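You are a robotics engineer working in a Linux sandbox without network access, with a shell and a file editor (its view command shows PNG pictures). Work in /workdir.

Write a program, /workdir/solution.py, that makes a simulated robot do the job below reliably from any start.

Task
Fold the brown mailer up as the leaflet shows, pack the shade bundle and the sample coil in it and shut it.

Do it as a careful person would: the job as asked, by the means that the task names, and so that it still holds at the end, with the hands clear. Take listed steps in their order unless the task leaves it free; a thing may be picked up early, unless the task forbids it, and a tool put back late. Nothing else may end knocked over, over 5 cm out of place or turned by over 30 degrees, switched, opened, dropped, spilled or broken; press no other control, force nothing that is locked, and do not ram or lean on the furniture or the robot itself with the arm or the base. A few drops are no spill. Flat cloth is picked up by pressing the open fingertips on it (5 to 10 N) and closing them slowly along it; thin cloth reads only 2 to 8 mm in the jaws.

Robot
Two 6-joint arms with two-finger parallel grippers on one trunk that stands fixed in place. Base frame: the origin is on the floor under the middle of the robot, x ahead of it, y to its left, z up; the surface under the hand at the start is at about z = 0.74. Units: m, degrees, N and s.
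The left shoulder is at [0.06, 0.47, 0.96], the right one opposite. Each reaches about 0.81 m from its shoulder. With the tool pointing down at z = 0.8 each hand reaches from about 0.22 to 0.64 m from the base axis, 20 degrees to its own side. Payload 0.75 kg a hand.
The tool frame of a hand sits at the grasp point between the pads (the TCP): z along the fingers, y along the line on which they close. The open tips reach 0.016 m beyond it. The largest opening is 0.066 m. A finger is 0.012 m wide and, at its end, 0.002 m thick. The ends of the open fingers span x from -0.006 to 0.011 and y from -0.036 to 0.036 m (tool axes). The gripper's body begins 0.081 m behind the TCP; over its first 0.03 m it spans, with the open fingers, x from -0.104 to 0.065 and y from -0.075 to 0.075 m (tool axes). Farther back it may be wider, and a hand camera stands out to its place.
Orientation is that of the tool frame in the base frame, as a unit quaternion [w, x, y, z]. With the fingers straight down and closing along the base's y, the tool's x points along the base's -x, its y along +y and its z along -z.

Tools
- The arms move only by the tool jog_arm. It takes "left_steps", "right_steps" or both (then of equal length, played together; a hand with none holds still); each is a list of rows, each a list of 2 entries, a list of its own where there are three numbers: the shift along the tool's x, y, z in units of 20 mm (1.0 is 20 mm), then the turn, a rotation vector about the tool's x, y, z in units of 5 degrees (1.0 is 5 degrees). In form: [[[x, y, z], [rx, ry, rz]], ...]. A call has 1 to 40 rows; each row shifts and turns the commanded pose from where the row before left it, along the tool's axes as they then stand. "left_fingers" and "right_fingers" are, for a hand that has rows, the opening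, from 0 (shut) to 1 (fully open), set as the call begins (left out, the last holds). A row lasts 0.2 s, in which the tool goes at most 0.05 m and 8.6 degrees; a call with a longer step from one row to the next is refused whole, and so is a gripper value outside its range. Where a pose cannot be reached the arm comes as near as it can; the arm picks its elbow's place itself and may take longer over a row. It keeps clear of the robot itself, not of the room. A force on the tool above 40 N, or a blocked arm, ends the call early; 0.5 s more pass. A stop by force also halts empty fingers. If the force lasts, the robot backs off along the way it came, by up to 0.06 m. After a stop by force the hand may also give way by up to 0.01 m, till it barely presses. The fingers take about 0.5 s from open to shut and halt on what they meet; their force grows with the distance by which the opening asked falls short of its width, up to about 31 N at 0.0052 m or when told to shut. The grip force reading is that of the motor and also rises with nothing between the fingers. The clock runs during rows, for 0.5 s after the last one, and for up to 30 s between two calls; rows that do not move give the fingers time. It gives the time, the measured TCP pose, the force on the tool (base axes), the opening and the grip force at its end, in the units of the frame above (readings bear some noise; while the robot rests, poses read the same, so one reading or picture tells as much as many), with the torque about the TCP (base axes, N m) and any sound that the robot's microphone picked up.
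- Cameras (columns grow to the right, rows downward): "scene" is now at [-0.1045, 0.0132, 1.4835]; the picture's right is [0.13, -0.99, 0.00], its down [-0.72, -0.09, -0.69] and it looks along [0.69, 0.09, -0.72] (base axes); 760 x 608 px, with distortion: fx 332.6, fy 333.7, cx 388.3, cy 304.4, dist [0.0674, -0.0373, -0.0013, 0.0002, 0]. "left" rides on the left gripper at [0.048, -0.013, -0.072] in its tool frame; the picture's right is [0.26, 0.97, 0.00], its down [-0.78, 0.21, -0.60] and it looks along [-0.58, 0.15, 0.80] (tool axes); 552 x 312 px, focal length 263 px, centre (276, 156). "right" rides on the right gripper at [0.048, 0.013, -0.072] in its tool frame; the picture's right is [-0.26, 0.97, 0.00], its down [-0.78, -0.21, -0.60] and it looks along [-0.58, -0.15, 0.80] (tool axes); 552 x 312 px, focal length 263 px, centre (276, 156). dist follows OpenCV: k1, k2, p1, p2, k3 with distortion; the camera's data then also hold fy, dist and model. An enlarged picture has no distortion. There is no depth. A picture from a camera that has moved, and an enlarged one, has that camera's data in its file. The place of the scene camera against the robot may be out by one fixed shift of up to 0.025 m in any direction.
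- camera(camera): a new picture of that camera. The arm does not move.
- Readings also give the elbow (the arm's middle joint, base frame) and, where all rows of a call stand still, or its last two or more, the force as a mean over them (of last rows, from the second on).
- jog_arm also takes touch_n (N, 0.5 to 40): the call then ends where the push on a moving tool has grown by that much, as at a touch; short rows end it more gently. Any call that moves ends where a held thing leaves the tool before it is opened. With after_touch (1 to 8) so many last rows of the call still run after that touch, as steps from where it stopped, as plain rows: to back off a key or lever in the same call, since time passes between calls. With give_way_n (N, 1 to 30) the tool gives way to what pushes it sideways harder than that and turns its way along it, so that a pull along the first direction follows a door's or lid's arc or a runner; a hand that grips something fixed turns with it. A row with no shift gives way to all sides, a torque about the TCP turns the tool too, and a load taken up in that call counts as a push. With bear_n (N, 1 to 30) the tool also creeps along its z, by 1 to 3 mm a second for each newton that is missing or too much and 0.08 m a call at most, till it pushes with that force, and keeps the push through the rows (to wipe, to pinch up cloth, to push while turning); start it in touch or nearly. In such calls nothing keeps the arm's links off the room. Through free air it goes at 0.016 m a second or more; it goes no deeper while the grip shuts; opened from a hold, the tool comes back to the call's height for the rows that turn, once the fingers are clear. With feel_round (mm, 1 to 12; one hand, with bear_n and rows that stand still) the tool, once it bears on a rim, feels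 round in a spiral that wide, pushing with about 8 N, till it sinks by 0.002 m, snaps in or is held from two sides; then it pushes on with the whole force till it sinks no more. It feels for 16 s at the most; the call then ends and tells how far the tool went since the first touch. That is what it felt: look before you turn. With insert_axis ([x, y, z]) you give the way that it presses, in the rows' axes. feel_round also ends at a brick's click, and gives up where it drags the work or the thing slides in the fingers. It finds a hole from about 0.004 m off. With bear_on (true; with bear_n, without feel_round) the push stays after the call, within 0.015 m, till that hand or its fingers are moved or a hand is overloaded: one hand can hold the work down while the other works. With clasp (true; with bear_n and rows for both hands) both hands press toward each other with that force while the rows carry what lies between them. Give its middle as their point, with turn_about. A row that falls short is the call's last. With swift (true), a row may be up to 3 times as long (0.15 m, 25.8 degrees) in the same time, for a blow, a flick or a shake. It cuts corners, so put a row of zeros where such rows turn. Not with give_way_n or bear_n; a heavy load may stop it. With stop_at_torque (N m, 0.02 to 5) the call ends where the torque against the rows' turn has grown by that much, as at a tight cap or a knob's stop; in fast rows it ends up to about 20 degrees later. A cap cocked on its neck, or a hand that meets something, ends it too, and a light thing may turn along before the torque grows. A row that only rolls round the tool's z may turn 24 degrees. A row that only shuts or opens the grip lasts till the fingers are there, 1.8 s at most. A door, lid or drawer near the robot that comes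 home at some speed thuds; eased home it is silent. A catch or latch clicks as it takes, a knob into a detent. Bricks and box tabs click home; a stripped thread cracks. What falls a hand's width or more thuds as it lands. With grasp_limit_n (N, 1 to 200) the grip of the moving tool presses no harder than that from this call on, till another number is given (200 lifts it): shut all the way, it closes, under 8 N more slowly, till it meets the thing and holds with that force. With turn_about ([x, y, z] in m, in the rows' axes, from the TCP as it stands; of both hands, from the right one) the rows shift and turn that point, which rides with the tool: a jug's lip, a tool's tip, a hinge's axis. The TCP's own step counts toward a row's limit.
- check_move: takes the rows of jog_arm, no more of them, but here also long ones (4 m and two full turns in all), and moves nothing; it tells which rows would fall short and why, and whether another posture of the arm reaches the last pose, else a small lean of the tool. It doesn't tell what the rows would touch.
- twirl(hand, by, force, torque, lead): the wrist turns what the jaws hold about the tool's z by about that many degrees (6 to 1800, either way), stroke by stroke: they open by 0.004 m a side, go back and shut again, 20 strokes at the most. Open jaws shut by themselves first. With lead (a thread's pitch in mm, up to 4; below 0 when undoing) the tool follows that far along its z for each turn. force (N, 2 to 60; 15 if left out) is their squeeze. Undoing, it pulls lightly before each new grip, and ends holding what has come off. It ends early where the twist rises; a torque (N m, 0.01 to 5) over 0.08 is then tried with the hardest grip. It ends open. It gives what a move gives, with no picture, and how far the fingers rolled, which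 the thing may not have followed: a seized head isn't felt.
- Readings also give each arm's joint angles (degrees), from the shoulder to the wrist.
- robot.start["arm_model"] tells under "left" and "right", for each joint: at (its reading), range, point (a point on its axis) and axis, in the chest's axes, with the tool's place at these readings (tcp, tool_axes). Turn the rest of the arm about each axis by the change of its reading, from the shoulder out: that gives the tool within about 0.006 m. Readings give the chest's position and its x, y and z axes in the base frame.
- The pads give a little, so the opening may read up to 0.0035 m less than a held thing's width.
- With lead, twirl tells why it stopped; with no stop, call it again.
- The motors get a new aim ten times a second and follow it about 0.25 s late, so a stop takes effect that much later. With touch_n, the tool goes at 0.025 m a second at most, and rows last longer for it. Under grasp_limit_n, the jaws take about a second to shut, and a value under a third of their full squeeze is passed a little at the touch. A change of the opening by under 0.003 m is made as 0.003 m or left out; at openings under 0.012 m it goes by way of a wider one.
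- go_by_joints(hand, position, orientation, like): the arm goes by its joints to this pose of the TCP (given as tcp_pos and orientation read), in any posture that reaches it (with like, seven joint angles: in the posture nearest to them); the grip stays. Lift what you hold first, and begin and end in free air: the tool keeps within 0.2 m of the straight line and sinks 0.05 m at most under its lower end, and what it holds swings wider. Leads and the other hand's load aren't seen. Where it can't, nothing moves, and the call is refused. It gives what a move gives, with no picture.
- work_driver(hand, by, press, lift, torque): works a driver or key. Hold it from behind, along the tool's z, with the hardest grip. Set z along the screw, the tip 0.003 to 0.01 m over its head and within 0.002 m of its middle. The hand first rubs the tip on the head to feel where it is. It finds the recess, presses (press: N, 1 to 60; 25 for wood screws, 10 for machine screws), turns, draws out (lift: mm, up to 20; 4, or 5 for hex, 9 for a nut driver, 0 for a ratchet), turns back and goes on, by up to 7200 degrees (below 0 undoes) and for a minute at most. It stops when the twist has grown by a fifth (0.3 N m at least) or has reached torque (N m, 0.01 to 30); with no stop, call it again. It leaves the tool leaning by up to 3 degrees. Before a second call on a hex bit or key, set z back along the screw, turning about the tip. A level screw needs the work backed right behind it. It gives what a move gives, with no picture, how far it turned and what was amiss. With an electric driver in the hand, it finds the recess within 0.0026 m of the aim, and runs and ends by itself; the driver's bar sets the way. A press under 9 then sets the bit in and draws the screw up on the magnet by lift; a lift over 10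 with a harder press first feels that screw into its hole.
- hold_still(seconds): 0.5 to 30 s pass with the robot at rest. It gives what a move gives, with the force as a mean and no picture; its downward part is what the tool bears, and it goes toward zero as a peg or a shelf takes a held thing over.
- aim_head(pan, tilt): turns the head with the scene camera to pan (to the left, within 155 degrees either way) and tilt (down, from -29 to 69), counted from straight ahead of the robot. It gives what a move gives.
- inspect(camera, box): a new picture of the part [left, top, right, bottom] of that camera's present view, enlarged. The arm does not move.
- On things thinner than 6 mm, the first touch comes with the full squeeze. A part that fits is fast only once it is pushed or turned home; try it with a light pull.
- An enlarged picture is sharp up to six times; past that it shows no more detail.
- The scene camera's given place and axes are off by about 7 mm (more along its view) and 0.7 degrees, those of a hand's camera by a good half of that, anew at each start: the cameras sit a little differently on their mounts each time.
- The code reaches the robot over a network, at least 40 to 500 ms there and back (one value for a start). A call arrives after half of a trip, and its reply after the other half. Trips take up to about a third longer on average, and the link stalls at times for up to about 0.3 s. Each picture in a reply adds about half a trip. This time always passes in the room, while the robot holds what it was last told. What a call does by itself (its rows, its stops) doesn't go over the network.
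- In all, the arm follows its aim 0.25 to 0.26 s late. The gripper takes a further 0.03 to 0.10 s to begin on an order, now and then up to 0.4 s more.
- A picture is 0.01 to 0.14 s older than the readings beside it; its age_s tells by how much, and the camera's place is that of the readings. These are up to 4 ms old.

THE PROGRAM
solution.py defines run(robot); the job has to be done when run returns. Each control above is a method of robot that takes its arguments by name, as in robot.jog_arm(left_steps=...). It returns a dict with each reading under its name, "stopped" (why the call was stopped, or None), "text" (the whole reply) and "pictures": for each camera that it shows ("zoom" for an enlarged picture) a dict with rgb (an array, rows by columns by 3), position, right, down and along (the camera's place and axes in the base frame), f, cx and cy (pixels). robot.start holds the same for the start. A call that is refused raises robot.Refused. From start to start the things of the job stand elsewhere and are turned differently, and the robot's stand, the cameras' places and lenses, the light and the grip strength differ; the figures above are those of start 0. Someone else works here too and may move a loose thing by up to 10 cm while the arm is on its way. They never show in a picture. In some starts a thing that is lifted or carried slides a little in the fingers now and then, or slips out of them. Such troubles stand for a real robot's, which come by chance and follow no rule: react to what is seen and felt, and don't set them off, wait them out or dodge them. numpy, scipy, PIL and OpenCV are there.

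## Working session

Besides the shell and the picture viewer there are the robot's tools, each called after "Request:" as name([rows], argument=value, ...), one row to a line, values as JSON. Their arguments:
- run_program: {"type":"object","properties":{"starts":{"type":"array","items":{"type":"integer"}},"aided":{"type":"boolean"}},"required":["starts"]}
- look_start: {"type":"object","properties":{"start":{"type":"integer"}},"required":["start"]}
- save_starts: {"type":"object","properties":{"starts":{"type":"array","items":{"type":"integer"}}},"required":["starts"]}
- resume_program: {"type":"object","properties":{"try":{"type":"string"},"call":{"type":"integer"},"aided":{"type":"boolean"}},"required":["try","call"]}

Start 0 reads:
time_s: 0.0
left_tcp_pos: [0.3435, 0.0825, 0.9948]
left_orientation: [-0.007, 0.003, 1.0, 0.01]
left_ft_force: [0.4, -1.3, -0.2]
left_moment: [0.02, 0.02, 0.01]
left_finger_gap: 0.066
left_grasp_force: 0.1
left_joint angles: [53.8, 25.9, 0.0, 65.9, 0.0, 89.6, 53.5]
left_elbow: [0.169, 0.3209, 1.204]
right_tcp_pos: [0.3394, -0.2448, 1.0594]
right_orientation: [-0.008, 0.0, 1.0, -0.007]
right_ft_force: [-0.3, -0.4, -0.4]
right_moment: [0.0, 0.03, -0.02]
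right_finger_gap: 0.066
right_grasp_force: 0.0
right_joint angles: [38.9, 0.7, 0.0, 89.4, 0.0, 91.1, 38.8]
right_elbow: [0.109, -0.4299, 1.2588]
chest position: [-0.0002, 0.0002, 0.9599]
chest axes: [[1.0, -0.0004, 0.0], [0.0004, 1.0, 0.0], [0.0, 0.0, 1.0]]
head pan, tilt: [7.3, 46.1]
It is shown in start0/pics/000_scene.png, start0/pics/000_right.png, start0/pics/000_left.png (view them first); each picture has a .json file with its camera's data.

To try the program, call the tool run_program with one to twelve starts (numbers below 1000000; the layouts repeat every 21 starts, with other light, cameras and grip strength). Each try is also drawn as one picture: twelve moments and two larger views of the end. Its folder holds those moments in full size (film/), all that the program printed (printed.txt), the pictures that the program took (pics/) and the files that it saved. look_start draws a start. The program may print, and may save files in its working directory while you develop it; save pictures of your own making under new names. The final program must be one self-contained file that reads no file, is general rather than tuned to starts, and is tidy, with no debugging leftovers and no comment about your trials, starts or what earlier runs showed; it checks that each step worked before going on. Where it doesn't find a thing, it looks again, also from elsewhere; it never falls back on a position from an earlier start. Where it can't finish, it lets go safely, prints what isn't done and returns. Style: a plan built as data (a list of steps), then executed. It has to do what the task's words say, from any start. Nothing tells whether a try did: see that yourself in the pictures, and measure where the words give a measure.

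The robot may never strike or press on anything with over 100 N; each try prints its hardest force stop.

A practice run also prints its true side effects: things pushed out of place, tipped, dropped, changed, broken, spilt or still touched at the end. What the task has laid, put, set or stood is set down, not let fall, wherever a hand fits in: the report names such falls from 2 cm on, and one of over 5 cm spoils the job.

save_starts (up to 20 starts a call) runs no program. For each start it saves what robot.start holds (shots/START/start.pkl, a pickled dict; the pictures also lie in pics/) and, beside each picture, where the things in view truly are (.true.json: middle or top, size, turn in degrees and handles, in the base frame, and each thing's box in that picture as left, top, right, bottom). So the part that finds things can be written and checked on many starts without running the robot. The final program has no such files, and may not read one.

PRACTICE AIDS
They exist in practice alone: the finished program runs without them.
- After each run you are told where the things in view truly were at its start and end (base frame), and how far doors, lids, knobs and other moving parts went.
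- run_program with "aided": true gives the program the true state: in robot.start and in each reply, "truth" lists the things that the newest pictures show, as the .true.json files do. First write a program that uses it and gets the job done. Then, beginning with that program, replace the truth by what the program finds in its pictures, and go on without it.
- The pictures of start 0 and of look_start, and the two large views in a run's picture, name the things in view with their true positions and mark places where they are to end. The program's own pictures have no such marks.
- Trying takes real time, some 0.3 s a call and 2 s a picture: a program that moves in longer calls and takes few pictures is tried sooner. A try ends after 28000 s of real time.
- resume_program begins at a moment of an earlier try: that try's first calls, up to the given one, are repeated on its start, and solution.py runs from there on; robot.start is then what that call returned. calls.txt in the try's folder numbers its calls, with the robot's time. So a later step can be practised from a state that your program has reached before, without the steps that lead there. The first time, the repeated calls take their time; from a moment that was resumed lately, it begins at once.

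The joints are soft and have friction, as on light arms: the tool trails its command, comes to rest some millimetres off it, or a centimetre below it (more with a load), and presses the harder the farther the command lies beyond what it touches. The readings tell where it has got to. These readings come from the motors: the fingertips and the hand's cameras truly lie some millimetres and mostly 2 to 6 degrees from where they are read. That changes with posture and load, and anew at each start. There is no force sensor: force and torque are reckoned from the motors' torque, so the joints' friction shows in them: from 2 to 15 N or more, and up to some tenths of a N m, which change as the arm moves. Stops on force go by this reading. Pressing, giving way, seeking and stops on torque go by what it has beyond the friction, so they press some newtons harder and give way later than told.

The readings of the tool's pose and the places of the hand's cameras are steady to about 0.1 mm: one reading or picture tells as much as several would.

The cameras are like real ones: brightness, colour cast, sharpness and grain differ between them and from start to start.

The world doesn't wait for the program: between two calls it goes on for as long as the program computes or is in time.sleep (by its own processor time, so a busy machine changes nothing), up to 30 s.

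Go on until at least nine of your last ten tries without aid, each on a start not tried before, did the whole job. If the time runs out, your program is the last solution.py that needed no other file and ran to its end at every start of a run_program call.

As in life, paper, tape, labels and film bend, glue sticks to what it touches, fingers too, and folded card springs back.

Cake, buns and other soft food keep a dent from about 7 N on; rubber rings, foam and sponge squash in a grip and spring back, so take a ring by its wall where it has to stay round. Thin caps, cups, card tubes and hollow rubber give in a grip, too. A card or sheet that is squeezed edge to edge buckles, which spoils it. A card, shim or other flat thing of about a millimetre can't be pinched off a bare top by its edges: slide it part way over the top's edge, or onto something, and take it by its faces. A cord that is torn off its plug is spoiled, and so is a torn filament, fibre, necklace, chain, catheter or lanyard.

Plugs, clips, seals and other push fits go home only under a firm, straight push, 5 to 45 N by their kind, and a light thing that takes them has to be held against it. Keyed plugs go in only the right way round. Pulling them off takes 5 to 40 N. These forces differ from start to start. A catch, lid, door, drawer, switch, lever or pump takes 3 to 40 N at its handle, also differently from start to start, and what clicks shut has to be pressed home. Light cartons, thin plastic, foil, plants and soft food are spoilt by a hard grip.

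```bash
cd /workdir; ls -laR . | head -50; cat start0/pics/*.json; nproc; free -g; python3 -V
```

```text
.:
total 16
drwxr-xr-x  4 agent agent 4096 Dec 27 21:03 .
drwxr-xr-x 22 root  root  4096 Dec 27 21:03 ..
drwxr-xr-x  2 agent agent 4096 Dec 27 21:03 pics
drwxr-xr-x  3 agent agent 4096 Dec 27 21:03 start0

./pics:
total 8
drwxr-xr-x 2 agent agent 4096 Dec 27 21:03 .
drwxr-xr-x 4 agent agent 4096 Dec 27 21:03 ..

./start0:
total 12
drwxr-xr-x 3 agent agent 4096 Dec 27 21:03 .
drwxr-xr-x 4 agent agent 4096 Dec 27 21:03 ..
drwxr-xr-x 2 agent agent 4096 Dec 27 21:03 pics

./start0/pics:
total 1092
drwxr-xr-x 2 agent agent   4096 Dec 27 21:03 .
drwxr-xr-x 3 agent agent   4096 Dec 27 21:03 ..
-rw-r--r-- 1 agent agent    197 Jan  1  1970 000_left.json
-rw-r--r-- 1 agent agent 249276 Jan  1  1970 000_left.png
-rw-r--r-- 1 agent agent    199 Jan  1  1970 000_right.json
-rw-r--r-- 1 agent agent 243164 Jan  1  1970 000_right.png
-rw-r--r-- 1 agent agent    276 Jan  1  1970 000_scene.json
-rw-r--r-- 1 agent agent 599757 Jan  1  1970 000_scene.png
{"position": [0.2954, 0.0693, 1.0676], "right": [-0.2495, 0.9681, 0.0224], "down": [0.7854, 0.1887, 0.5894], "along": [0.5664, 0.1647, -0.8075], "f": 262.6, "cx": 276.0, "cy": 156.0, "age_s": 0.04}{"position": [0.2921, -0.23, 1.1321], "right": [0.2565, 0.9664, -0.0163], "down": [0.7846, -0.1983, 0.5874], "along": [0.5644, -0.1634, -0.8091], "f": 262.6, "cx": 276.0, "cy": 156.0, "age_s": 0.022}{"position": [-0.1045, 0.0132, 1.4835], "right": [0.1273, -0.9919, 0.0], "down": [-0.7151, -0.0918, -0.693], "along": [0.6873, 0.0882, -0.721], "f": 332.6, "cx": 388.3, "cy": 304.4, "fy": 333.7, "dist": [0.0674, -0.0373, -0.0013, 0.0002, 0], "model": "radial", "age_s": 0.047}2
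               total        used        free      shared  buff/cache   available
Mem:               3           0           3           0           0           3
Swap:              0           0           0
Python 3.13.15
```

View /workdir/start0/pics/000_scene.png

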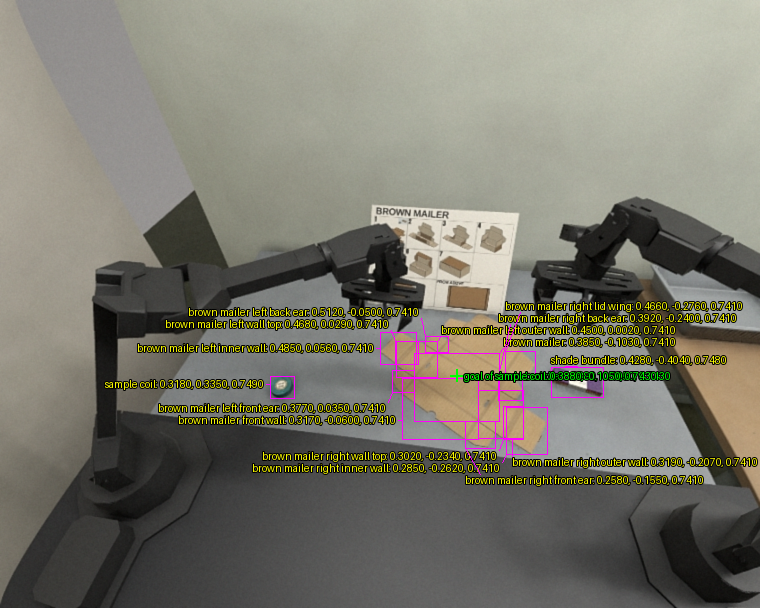

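View /workdir/start0/pics/000_right.png

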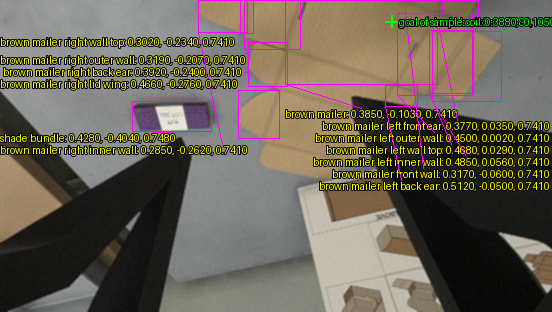

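View /workdir/start0/pics/000_left.png

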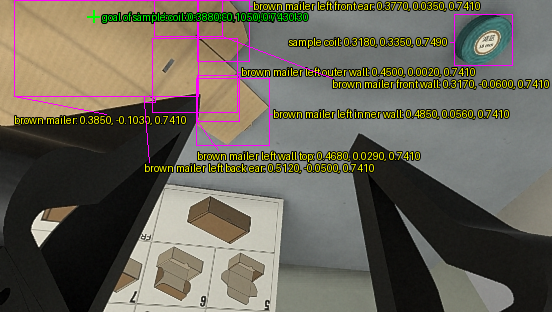

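Request:
save_starts(starts=[0,1,2,3,4,5,6,7,8,9,10,11,12,13,14,15,16,17,18,19])

```text
shots/0: start.pkl, pics/000_scene.true.json, pics/000_right.true.json, pics/000_left.true.json
shots/1: start.pkl, pics/000_scene.true.json, pics/000_right.true.json, pics/000_left.true.json
shots/2: start.pkl, pics/000_scene.true.json, pics/000_right.true.json, pics/000_left.true.json
shots/3: start.pkl, pics/000_scene.true.json, pics/000_right.true.json, pics/000_left.true.json
shots/4: start.pkl, pics/000_scene.true.json, pics/000_right.true.json, pics/000_left.true.json
shots/5: start.pkl, pics/000_scene.true.json, pics/000_right.true.json, pics/000_left.true.json
shots/6: start.pkl, pics/000_scene.true.json, pics/000_right.true.json, pics/000_left.true.json
shots/7: start.pkl, pics/000_scene.true.json, pics/000_right.true.json, pics/000_left.true.json
shots/8: start.pkl, pics/000_scene.true.json, pics/000_right.true.json, pics/000_left.true.json
shots/9: start.pkl, pics/000_scene.true.json, pics/000_right.true.json, pics/000_left.true.json
shots/10: start.pkl, pics/000_scene.true.json, pics/000_right.true.json, pics/000_left.true.json
shots/11: start.pkl, pics/000_scene.true.json, pics/000_right.true.json, pics/000_left.true.json
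shots/12: start.pkl, pics/000_scene.true.json, pics/000_right.true.json, pics/000_left.true.json
shots/13: start.pkl, pics/000_scene.true.json, pics/000_right.true.json, pics/000_left.true.json
shots/14: start.pkl, pics/000_scene.true.json, pics/000_right.true.json, pics/000_left.true.json
shots/15: start.pkl, pics/000_scene.true.json, pics/000_right.true.json, pics/000_left.true.json
shots/16: start.pkl, pics/000_scene.true.json, pics/000_right.true.json, pics/000_left.true.json
shots/17: start.pkl, pics/000_scene.true.json, pics/000_right.true.json, pics/000_left.true.json
shots/18: start.pkl, pics/000_scene.true.json, pics/000_right.true.json, pics/000_left.true.json
shots/19: start.pkl, pics/000_scene.true.json, pics/000_right.true.json, pics/000_left.true.json
```

```bash
cd /workdir; cat > solution.py <<'E'
import numpy as np
from PIL import Image
def run(robot):
    s=robot.start
    for k,v in s.items():
        if k!='pictures': print(k,':',v)
    print(dir(robot))
    r=robot.go_by_joints(hand='left',position=[0.30,0.35,1.05],orientation=[0,0,1,0])
    print(r['text'])
    r=robot.go_by_joints(hand='right',position=[0.30,-0.35,1.05],orientation=[0,0,1,0])
    r=robot.camera(camera='scene')
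    print(r['text'])
    r=robot.inspect(camera='scene',box=[360,195,530,325])
    print(r['text'])
    r=robot.inspect(camera='scene',box=[365,205,455,285])
    r=robot.inspect(camera='scene',box=[435,205,525,285])
    r=robot.inspect(camera='scene',box=[365,245,455,315])
    r=robot.inspect(camera='scene',box=[360,300,580,470])
E
```

```text
(no output)
```

Request:
run_program(starts=[0], aided=true)

```text
start 0: the program ran to its end; ended at 5 s after 8 calls; force stops 0; side effects: none; picture: runs/002_start0/film.png
truly, at the start (base frame, m): brown mailer middle [0.385, -0.103, 0.741], turned -122.0 degrees; shade bundle middle [0.428, -0.404, 0.748], turned -104.0 degrees; brown mailer inside top [0.388, -0.105, 0.743], turned -122.0 degrees; sample coil middle [0.318, 0.335, 0.749], turned 111.0 degrees; brown mailer left front ear middle [0.377, 0.035, 0.741], turned to -0.0 degrees (shut 90.0, open 0.0); brown mailer left outer wall middle [0.45, 0.002, 0.741], turned to -0.0 degrees (shut 90.0, open 0.0); brown mailer left wall top middle [0.468, 0.029, 0.741], turned to -0.0 degrees (shut 90.0, open 0.0); brown mailer left inner wall middle [0.485, 0.056, 0.741], turned to -0.0 degrees (shut 90.0, open 0.0); brown mailer front wall middle [0.317, -0.06, 0.741], turned to 0.0 degrees (shut 90.0, open 0.0); brown mailer right wall top middle [0.302, -0.234, 0.741], turned to -0.0 degrees (shut 90.0, open 0.0); brown mailer right outer wall middle [0.319, -0.207, 0.741], turned to -0.0 degrees (shut 90.0, open 0.0); brown mailer right inner wall middle [0.285, -0.262, 0.741], turned to -0.0 degrees (shut 90.0, open 0.0); brown mailer right back ear middle [0.392, -0.24, 0.741], turned to 0.0 degrees (shut 90.0, open 0.0); brown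 mailer left back ear middle [0.512, -0.05, 0.741], turned to 0.0 degrees (shut 90.0, open 0.0); brown mailer right front ear middle [0.258, -0.155, 0.741], turned to -0.0 degrees (shut 90.0, open 0.0); brown mailer right lid wing middle [0.466, -0.276, 0.741], turned to 0.0 degrees (shut 90.0, open 0.0)
truly, at the end (base frame, m): brown mailer middle [0.385, -0.103, 0.741], turned -122.0 degrees; shade bundle middle [0.428, -0.404, 0.748], turned -104.0 degrees; brown mailer inside top [0.388, -0.105, 0.743], turned -122.0 degrees; sample coil middle [0.318, 0.335, 0.749], turned 111.0 degrees; brown mailer right inner wall middle [0.285, -0.262, 0.741], turned to -0.0 degrees (shut 90.0, open 0.0); brown mailer right wall top middle [0.302, -0.234, 0.741], turned to -0.0 degrees (shut 90.0, open 0.0); brown mailer right outer wall middle [0.319, -0.207, 0.741], turned to -0.0 degrees (shut 90.0, open 0.0); brown mailer right back ear middle [0.392, -0.24, 0.741], turned to 0.0 degrees (shut 90.0, open 0.0); brown mailer right lid wing middle [0.466, -0.276, 0.741], turned to 0.0 degrees (shut 90.0, open 0.0); brown mailer right front ear middle [0.258, -0.155, 0.741], turned to -0.0 degrees (shut 90.0, open 0.0); brown mailer back wall middle [0.454, -0.146, 0.741], turned to -0.0 degrees (shut 90.0, open 0.0); brown mailer lid middle [0.521, -0.188, 0.741], turned to -0.0 degrees (shut 90.0, open 0.0); brown mailer front wall middle [0.317, -0.06, 0.741], turned to 0.0 degrees (shut 90.0, open 0.0); brown mailer tuck flap middle [0.585, -0.228, 0.741], turned to -0.0 degrees (shut 90.0, open 0.0); brown mailer left front ear middle [0.377, 0.035, 0.741], turned to -0.0 degrees (shut 90.0, open 0.0)
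truly, parts that move: brown mailer left front ear turns from 90 (shut) to 0 (open) degrees: -0 at the start, -0 to -0 on the way, -0 at the end; brown mailer left outer wall turns from 90 (shut) to 0 (open) degrees: -0 at the start, -0 to -0 on the way, -0 at the end; brown mailer left wall top turns from 90 (shut) to 0 (open) degrees: -0 at the start, -0 to -0 on the way, -0 at the end; brown mailer left inner wall turns from 90 (shut) to 0 (open) degrees: -0 at the start, -0 to -0 on the way, -0 at the end; brown mailer front wall turns from 90 (shut) to 0 (open) degrees: 0 at the start, 0 to 0 on the way, 0 at the end; brown mailer right wall top turns from 90 (shut) to 0 (open) degrees: -0 at the start, -0 to -0 on the way, -0 at the end; brown mailer right outer wall turns from 90 (shut) to 0 (open) degrees: -0 at the start, -0 to -0 on the way, -0 at the end; brown mailer right inner wall turns from 90 (shut) to 0 (open) degrees: -0 at the start, -0 to -0 on the way, -0 at the end
0.048], [0.06, 0.47, 0.0], [0.06, 0.47, 0.0], [0.169, 0.3209, 0.2438], [0.2871, 0.1596, 0.2375], [0.3461, 0.0789, 0.2344], [0.3446, 0.0809, 0.1297]], 'axis': [[0.0, 0.0, -1.0], [0.8071, 0.5904, 0.0], [0.0, 0.0, 0.0], [0.8071, 0.5904, 0.0], [-0.5901, 0.8067, 0.0314], [0.8071, 0.5904, -0.0004], [0.0145, -0.0191, 0.9997]], 'slides': [False, False, False, False, False, False, False], 'tcp': [0.3433, 0.0827, 0.0347], 'tool_axes': [[-0.9999, 0.0048, 0.0138], [0.0051, 0.9998, 0.019], [-0.0137, 0.0191, -0.9997]]}, 'right': {'at': [38.9, 0.68, 0.0, 89.38, -0.03, 91.13, 38.8], 'range': [[-175.0, 175.0], [-104.0, 70.0], [0.0, 0.0], [2.0, 178.0], [-175.0, 175.0], [-105.0, 126.0], [-175.0, 175.0]], 'point': [[0.06, -0.47, -0.0481], [0.06, -0.47, 0.0], [0.06, -0.47, 0.0], [0.1091, -0.4304, 0.2993], [0.2647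, -0.3048, 0.2991], [0.3426, -0.242, 0.299], [0.3409, -0.2434, 0.1943]], 'axis': [[0.0, 0.0, 1.0], [-0.628, 0.7782, 0.0], [0.0, 0.0, 0.0], [-0.628, 0.7782, 0.0], [0.7782, 0.628, -0.0009], [-0.628, 0.7782, -0.0006], [-0.0158, -0.0135, -0.9998]], 'slides': [False, False, False, False, False, False, False], 'tcp': [0.3395, -0.2447, 0.0993], 'tool_axes': [[-0.9999, -0.0008, 0.015], [-0.001, 0.9999, -0.0135], [-0.015, -0.0135, -0.9998]]}}
['Refused', '__class__', '__delattr__', '__dict__', '__dir__', '__doc__', '__eq__', '__firstlineno__', '__format__', '__ge__', '__getattr__', '__getattribute__', '__getstate__', '__gt__', '__hash__', '__init__', '__init_subclass__', '__le__', '__lt__', '__module__', '__ne__', '__new__', '__reduce__', '__reduce_ex__', '__repr__', '__setattr__', '__sizeof__', '__static_attributes__', '__str__', '__subclasshook__', '__weakref__', '_answer', '_n', 'start']
time_s: 1.7
left_tcp_pos: [0.3009, 0.3482, 1.0455]
left_orientation: [-0.009, -0.002, 1.0, 0.005]
left_ft_force: [2.6, -2.5, 1.3]
left_moment: [0.01, 0.01, 0.11]
left_finger_gap: 0.066
left_grasp_force: 0.0
left_joint angles: [26.9, -16.0, 0.0, 109.7, -0.1, 87.4, 27.1]
left_elbow: [0.0372, 0.481, 1.265]
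right_tcp_pos: [0.3396, -0.2449, 1.0595]
right_orientation: [-0.007, -0.001, 1.0, -0.007]
right_ft_force: [-1.2, -1.0, -0.3]
right_moment: [0.08, -0.03, 0.0]
right_finger_gap: 0.066
right_grasp_force: 0.1
right_joint angles: [38.9, 0.7, 0.0, 89.4, -0.1, 91.2, 38.8]
right_elbow: [0.109, -0.4299, 1.2588]
chest position: [-0.0002, 0.0002, 0.9599]
chest axes: [[1.0, 0.0001, 0.0], [-0.0001, 1.0, 0.0], [0.0, 0.0, 1.0]]
head pan, tilt: [7.3, 46.1]
taken
4.51 times; it has an f, cx and cy of its own
```

```bash
cd /workdir; ls -R runs | head -60; cat runs/002_start0/printed.txt | cut -c1-3000 | head -60; cat runs/002_start0/calls.txt; cat shots/0/pics/000_scene.true.json
```

```text
runs:
002_start0

runs/002_start0:
calls.txt
film
film.png
pics
printed.txt
solution.py

runs/002_start0/film:
00_0s.png
01_0s.png
02_0s.png
03_3s.png
04_3s.png
05_3s.png
06_3s.png
07_3s.png
08_3s.png
09_5s.png
10_5s.png
11_5s.png

runs/002_start0/pics:
000_left.json
000_left.png
000_right.json
000_right.png
000_scene.json
000_scene.png
003_scene.json
003_scene.png
004_zoom.json
004_zoom.png
005_zoom.json
005_zoom.png
006_zoom.json
006_zoom.png
007_zoom.json
007_zoom.png
008_zoom.json
008_zoom.png
stopped : None
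text : time_s: 0.0
left_tcp_pos: [0.3435, 0.0825, 0.9948]
left_orientation: [-0.007, 0.003, 1.0, 0.01]
left_ft_force: [0.4, -1.3, -0.2]
left_moment: [0.02, 0.02, 0.01]
left_finger_gap: 0.066
left_grasp_force: 0.1
left_joint angles: [53.8, 25.9, 0.0, 65.9, 0.0, 89.6, 53.5]
left_elbow: [0.169, 0.3209, 1.204]
right_tcp_pos: [0.3394, -0.2448, 1.0594]
right_orientation: [-0.008, 0.0, 1.0, -0.007]
right_ft_force: [-0.3, -0.4, -0.4]
right_moment: [0.0, 0.03, -0.02]
right_finger_gap: 0.066
right_grasp_force: 0.0
right_joint angles: [38.9, 0.7, 0.0, 89.4, 0.0, 91.1, 38.8]
right_elbow: [0.109, -0.4299, 1.2588]
chest position: [-0.0002, 0.0002, 0.9599]
chest axes: [[1.0, -0.0004, 0.0], [0.0004, 1.0, 0.0], [0.0, 0.0, 1.0]]
head pan, tilt: [7.3, 46.1]
time_s : 0.0
left_tcp_pos : [0.3435, 0.0825, 0.9948]
left_orientation : [-0.007, 0.003, 1.0, 0.01]
left_ft_force : [0.4, -1.3, -0.2]
left_moment : [0.02, 0.02, 0.01]
left_finger_gap : 0.066
left_grasp_force : 0.1
left_joint angles : [53.8, 25.9, 0.0, 65.9, 0.0, 89.6, 53.5]
left_elbow : [0.169, 0.3209, 1.204]
right_tcp_pos : [0.3394, -0.2448, 1.0594]
right_orientation : [-0.008, 0.0, 1.0, -0.007]
right_ft_force : [-0.3, -0.4, -0.4]
right_moment : [0.0, 0.03, -0.02]
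right_finger_gap : 0.066
right_grasp_force : 0.0
right_joint angles : [38.9, 0.7, 0.0, 89.4, 0.0, 91.1, 38.8]
right_elbow : [0.109, -0.4299, 1.2588]
chest position : [-0.0002, 0.0002, 0.9599]
chest axes : [[1.0, -0.0004, 0.0], [0.0004, 1.0, 0.0], [0.0, 0.0, 1.0]]
head pan, tilt : [7.3, 46.1]
truth : [{'name': 'brown mailer', 'centre': [0.385, -0.103, 0.741], 'size': [0.186, 0.103, 0.003], 'yaw': -122.0, 'tilt': 0, 'foot_top_z': [0.74, 0.743]}, {'name': 'shade bundle', 'centre': [0.428, -0.404, 0.748], 'size': [0.11, 0.041, 0.017], 'yaw': -104.0, 'tilt': 0, 'foot_top_z': [0.74, 0.757]}, {'name': 'brown mailer inside', 'top': [0.388, -0.105, 0.743], 'size': [0.142, 0.076], 'yaw': -122.0}, {'name': 'sample coil', 'centre': [0.318, 0.335, 0.749], 'size': [0.054, 0.054, 0.018], 'yaw': 111.0, 'tilt': 0, 'foot_top_z': [0.74, 0.758]}, {'name': 'brown mailer left front ear', 'centre': [0.377, 0.035, 0.741], 'handles': [[0.39, 0.047, 0.741]], 'moves': 'turns', 'axis': [0.85, -0.53, 0.0], 'pivot': [0.364, 0.017, 0.741], 'now': -0.0, 'shut_open': [90.0, 0.0]}, {'name': 'brown mailer left outer wall', 'centre': [0.45, 0.002, 0.741], 'moves': 'turns', 'axis': [0.85, -0.53, 0.0], 'pivot': [0.435, -0.024, 0.741], 'now': -0.0, 'shut_open': [90.0, 0.0]}, {'name': 'brown mailer left wall top', 'centre': [0.468, 0.029, 0.741], 'moves': 'turns', 'axis': [0.85, -0.53, 0.0], 'pivot': [0.466, 0.026, 0.741], 'now': -0.0, 'shut_open': [90.0, 0.0]}, {'name': 'brown mailer left inner wall', 'centre': [0.485, 0.056, 0.741], 'handles': [[0.496, 0.075, 0.741]], 'moves': 'turns', 'axis': [0.85, -0.53, 0.0], 'pivot': [0.47, 0.032, 0.741], 'now': -0.0, 'shut_open': [90.0, 0.0]}, {'name': 'brown mailer front wall', 'centre': [0.317, -0.06, 0.741], 'moves': 'turns', 'axis': [0.53, 0.85, 0.0], 'pivot': [0.341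, -0.075, 0.741], 'now': 0.0, 'shut_open': [90.0, 0.0]}, {'name': 'brown mailer right wall top', 'centre': [0.302, -0.234, 0.741], 'moves': 'turns', 'axis': [-0.85, 0.53, 0.0], 'pivot': [0.304, -0.231, 0.741], 'now': -0.0, 'shut_open': [90.0, 0.0]}, {'name': 'brown mailer right outer wall', 'centre': [0.319, -0.207, 0.741], 'moves': 'turns', 'axis': [-0.85, 0.53, 0.0], 'pivot': [0.335, -0.182, 0.741], 'now': -0.0, 'shut_open': [90.0, 0.0]}, {'name': 'brown mailer right inner wall', 'centre': [0.285, -0.262, 0.741], 'handles': [[0.274, -0.28, 0.741]], 'moves': 'turns', 'axis': [-0.85, 0.53, 0.0], 'pivot': [0.3, -0.237, 0.741], 'now': -0.0, 'shut_open': [90.0, 0.0]}, {'name': 'brown mailer right back ear', 'centre': [0.392, -0.24, 0.741], 'handles': [[0.38, -0.252, 0.741]], 'moves': 'turns', 'axis': [-0.85, 0.53, 0.0], 'pivot': [0.406, -0.222, 0.741], 'now': 0.0, 'shut_open': [90.0, 0.0]}, {'name': 'brown mailer left back ear', 'centre': [0.512, -0.05, 0.741], 'handles': [[0.518, -0.033, 0.741]], 'moves': 'turns', 'axis': [0.85, -0.53, 0.0], 'pivot': [0.502, -0.07, 0.741], 'now': 0.0, 'shut_open': [90.0, 0.0]}, {'name': 'brown mailer right front ear', 'centre': [0.258, -0.155, 0.741], 'handles': [[0.252, -0.172, 0.741]], 'moves': 'turns', 'axis': [-0.85, 0.53, 0.0], 'pivot': [0.268, -0.135, 0.741], 'now': -0.0, 'shut_open': [90.0, 0.0]}, {'name': 'brown mailer right lid wing', 'centre': [0.466, -0.276, 0.741], 'handles': [[0.464, -0.298, 0.741]], 'moves': 'turns', 'ax
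arm_model : {'left': {'at': [53.81, 25.92, 0.0, 65.88, 0.02, 89.58, 53.48], 'range': [[-175.0, 175.0], [-104.0, 70.0], [0.0, 0.0], [2.0, 178.0], [-175.0, 175.0], [-105.0, 126.0], [-175.0, 175.0]], 'point': [[0.06, 0.47, -0.048], [0.06, 0.47, 0.0], [0.06, 0.47, 0.0], [0.169, 0.3209, 0.2438], [0.2871, 0.1596, 0.2375], [0.3461, 0.0789, 0.2344], [0.3446, 0.0809, 0.1297]], 'axis': [[0.0, 0.0, -1.0], [0.8071, 0.5904, 0.0], [0.0, 0.0, 0.0], [0.8071, 0.5904, 0.0], [-0.5901, 0.8067, 0.0314], [0.8071, 0.5904, -0.0004], [0.0145, -0.0191, 0.9997]], 'slides': [False, False, False, False, False, False, False], 'tcp': [0.3433, 0.0827, 0.0347], 'tool_axes': [[-0.9999, 0.0048, 0.0138], [0.0051, 0.9998, 0.019], [-0.0137, 0.0191, -0.9997]]}, 'right': {'at': [38.9, 0.68, 0.0, 89.38, -0.03, 91.13, 38.8], 'range': [[-175.0, 175.0], [-104.0, 70.0], [0.0, 0.0], [2.0, 178.0], [-175.0, 175.0], [-105.0, 126.0], [-175.0, 175.0]], 'point': [[0.06, -0.47, -0.0481], [0.06, -0.47, 0.0], [0.06, -0.47, 0.0], [0.1091, -0.4304, 0.2993], [0.2647, -0.3048, 0.2991], [0.3426, -0.242, 0.299], [0.3409, -0.2434, 0.1943]], 'axis': [[0.0, 0.0, 1.0], [-0.628, 0.7782, 0.0], [0.0, 0.0, 0.0], [-0.628, 0.7782, 0.0], [0.7782, 0.628, -0.0009], [-0.628, 0.7782, -0.0006], [-0.0158, -0.0135, -0.9998]], 'slides': [False, False, False, False, False, False, False], 'tcp': [0.3395, -0.2447, 0.0993], 'tool_axes': [[-0.9999, -0.0008, 0.015], [-0.001, 0.9999, -0.0135], [-0.015, -0.0135, -0.9998]]}}
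['Refused', '__class__', '__delattr__', '__dict__', '__dir__', '__doc__', '__eq__', '__firstlineno__', '__format__', '__ge__', '__getattr__', '__getattribute__', '__getstate__', '__gt__', '__hash__', '__init__', '__init_subclass__', '__le__', '__lt__', '__module__', '__ne__', '__new__', '__reduce__', '__reduce_ex__', '__repr__', '__setattr__', '__sizeof__', '__static_attributes__', '__str__', '__subclasshook__', '__weakref__', '_answer', '_n', 'start']
time_s: 1.7
left_tcp_pos: [0.3009, 0.3482, 1.0455]
left_orientation: [-0.009, -0.002, 1.0, 0.005]
left_ft_force: [2.6, -2.5, 1.3]
left_moment: [0.01, 0.01, 0.11]
left_finger_gap: 0.066
left_grasp_force: 0.0
left_joint angles: [26.9, -16.0, 0.0, 109.7, -0.1, 87.4, 27.1]
left_elbow: [0.0372, 0.481, 1.265]
right_tcp_pos: [0.3396, -0.2449, 1.0595]
right_orientation: [-0.007, -0.001, 1.0, -0.007]
right_ft_force: [-1.2, -1.0, -0.3]
right_moment: [0.08, -0.03, 0.0]
right_finger_gap: 0.066
right_grasp_force: 0.1
right_joint angles: [38.9, 0.7, 0.0, 89.4, -0.1, 91.2, 38.8]
1 1.7 s go_by_joints
2 3.0 s go_by_joints
3 3.2 s camera
4 3.5 s inspect
5 3.9 s inspect
6 4.2 s inspect
7 4.5 s inspect
8 4.8 s inspect
{"time_s": 0.0, "things": [{"name": "brown mailer", "centre": [0.385, -0.103, 0.741], "size": [0.186, 0.103, 0.003], "yaw": -122.0, "tilt": 0, "foot_top_z": [0.74, 0.743], "box": [414, 353, 499, 421]}, {"name": "shade bundle", "centre": [0.428, -0.404, 0.748], "size": [0.11, 0.041, 0.017], "yaw": -104.0, "tilt": 0, "foot_top_z": [0.74, 0.757], "box": [551, 367, 603, 397]}, {"name": "brown mailer inside", "top": [0.388, -0.105, 0.743], "size": [0.142, 0.076], "yaw": -122.0}, {"name": "sample coil", "centre": [0.318, 0.335, 0.749], "size": [0.054, 0.054, 0.018], "yaw": 111.0, "tilt": 0, "foot_top_z": [0.74, 0.758], "box": [270, 376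, 294, 398]}, {"name": "brown mailer left front ear", "centre": [0.377, 0.035, 0.741], "handles": [[0.39, 0.047, 0.741]], "moves": "turns", "axis": [0.85, -0.53, 0.0], "pivot": [0.364, 0.017, 0.741], "now": -0.0, "shut_open": [90.0, 0.0], "box": [392, 370, 414, 392]}, {"name": "brown mailer left outer wall", "centre": [0.45, 0.002, 0.741], "moves": "turns", "axis": [0.85, -0.53, 0.0], "pivot": [0.435, -0.024, 0.741], "now": -0.0, "shut_open": [90.0, 0.0], "box": [396, 341, 437, 377]}, {"name": "brown mailer left wall top", "centre": [0.468, 0.029, 0.741], "moves": "turns", "axis": [0.85, -0.53, 0.0], "pivot": [0.466, 0.026, 0.741], "now": -0.0, "shut_open": [90.0, 0.0], "box": [395, 341, 418, 364]}, {"name": "brown mailer left inner wall", "centre": [0.485, 0.056, 0.741], "handles": [[0.496, 0.075, 0.741]], "moves": "turns", "axis": [0.85, -0.53, 0.0], "pivot": [0.47, 0.032, 0.741], "now": -0.0, "shut_open": [90.0, 0.0], "box": [380, 332, 416, 364]}, {"name": "brown mailer front wall", "centre": [0.317, -0.06, 0.741], "moves": "turns", "axis": [0.53, 0.85, 0.0], "pivot": [0.341, -0.075, 0.741], "now": 0.0, "shut_open": [90.0, 0.0], "box": [402, 378, 478, 439]}, {"name": "brown mailer right wall top", "centre": [0.302, -0.234, 0.741], "moves": "turns", "axis": [-0.85, 0.53, 0.0], "pivot": [0.304, -0.231, 0.741], "now": -0.0, "shut_open": [90.0, 0.0], "box": [503, 406, 523, 439]}, {"name": "brown mailer right outer wall", "centre": [0.319, -0.207, 0.741], "moves": "turns", "axis": [-0.85, 0.53, 0.0], "pivot": [0.335, -0.182, 0.741], "now": -0.0, "shut_open": [90.0, 0.0], "box": [478, 390, 523, 438]}, {"name": "brown mailer right inner wall", "centre": [0.285, -0.262, 0.741], "handles": [[0.274, -0.28, 0.741]], "moves": "turns", "axis": [-0.85, 0.53, 0.0], "pivot": [0.3, -0.237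, 0.741], "now": -0.0, "shut_open": [90.0, 0.0], "box": [506, 407, 547, 454]}, {"name": "brown mailer right back ear", "centre": [0.392, -0.24, 0.741], "handles": [[0.38, -0.252, 0.741]], "moves": "turns", "axis": [-0.85, 0.53, 0.0], "pivot": [0.406, -0.222, 0.741], "now": 0.0, "shut_open": [90.0, 0.0], "box": [498, 375, 522, 400]}, {"name": "brown mailer left back ear", "centre": [0.512, -0.05, 0.741], "handles": [[0.518, -0.033, 0.741]], "moves": "turns", "axis": [0.85, -0.53, 0.0], "pivot": [0.502, -0.07, 0.741], "now": 0.0, "shut_open": [90.0, 0.0], "box": [425, 336, 448, 352]}, {"name": "brown mailer right front ear", "centre": [0.258, -0.155, 0.741], "handles": [[0.252, -0.172, 0.741]], "moves": "turns", "axis": [-0.85, 0.53, 0.0], "pivot": [0.268, -0.135, 0.741], "now": -0.0, "shut_open": [90.0, 0.0], "box": [465, 421, 495, 448]}, {"name": "brown mailer right lid wing", "centre": [0.466, -0.276, 0.741], "handles": [[0.464, -0.298, 0.741]], "moves": "turns", "axis": [-0.85, 0.53, 0.0], "pivot": [0.476, -0.257, 0.741], "now": 0.0, "shut_open": [90.0, 0.0], "box": [505, 351, 535, 375]}]}
```

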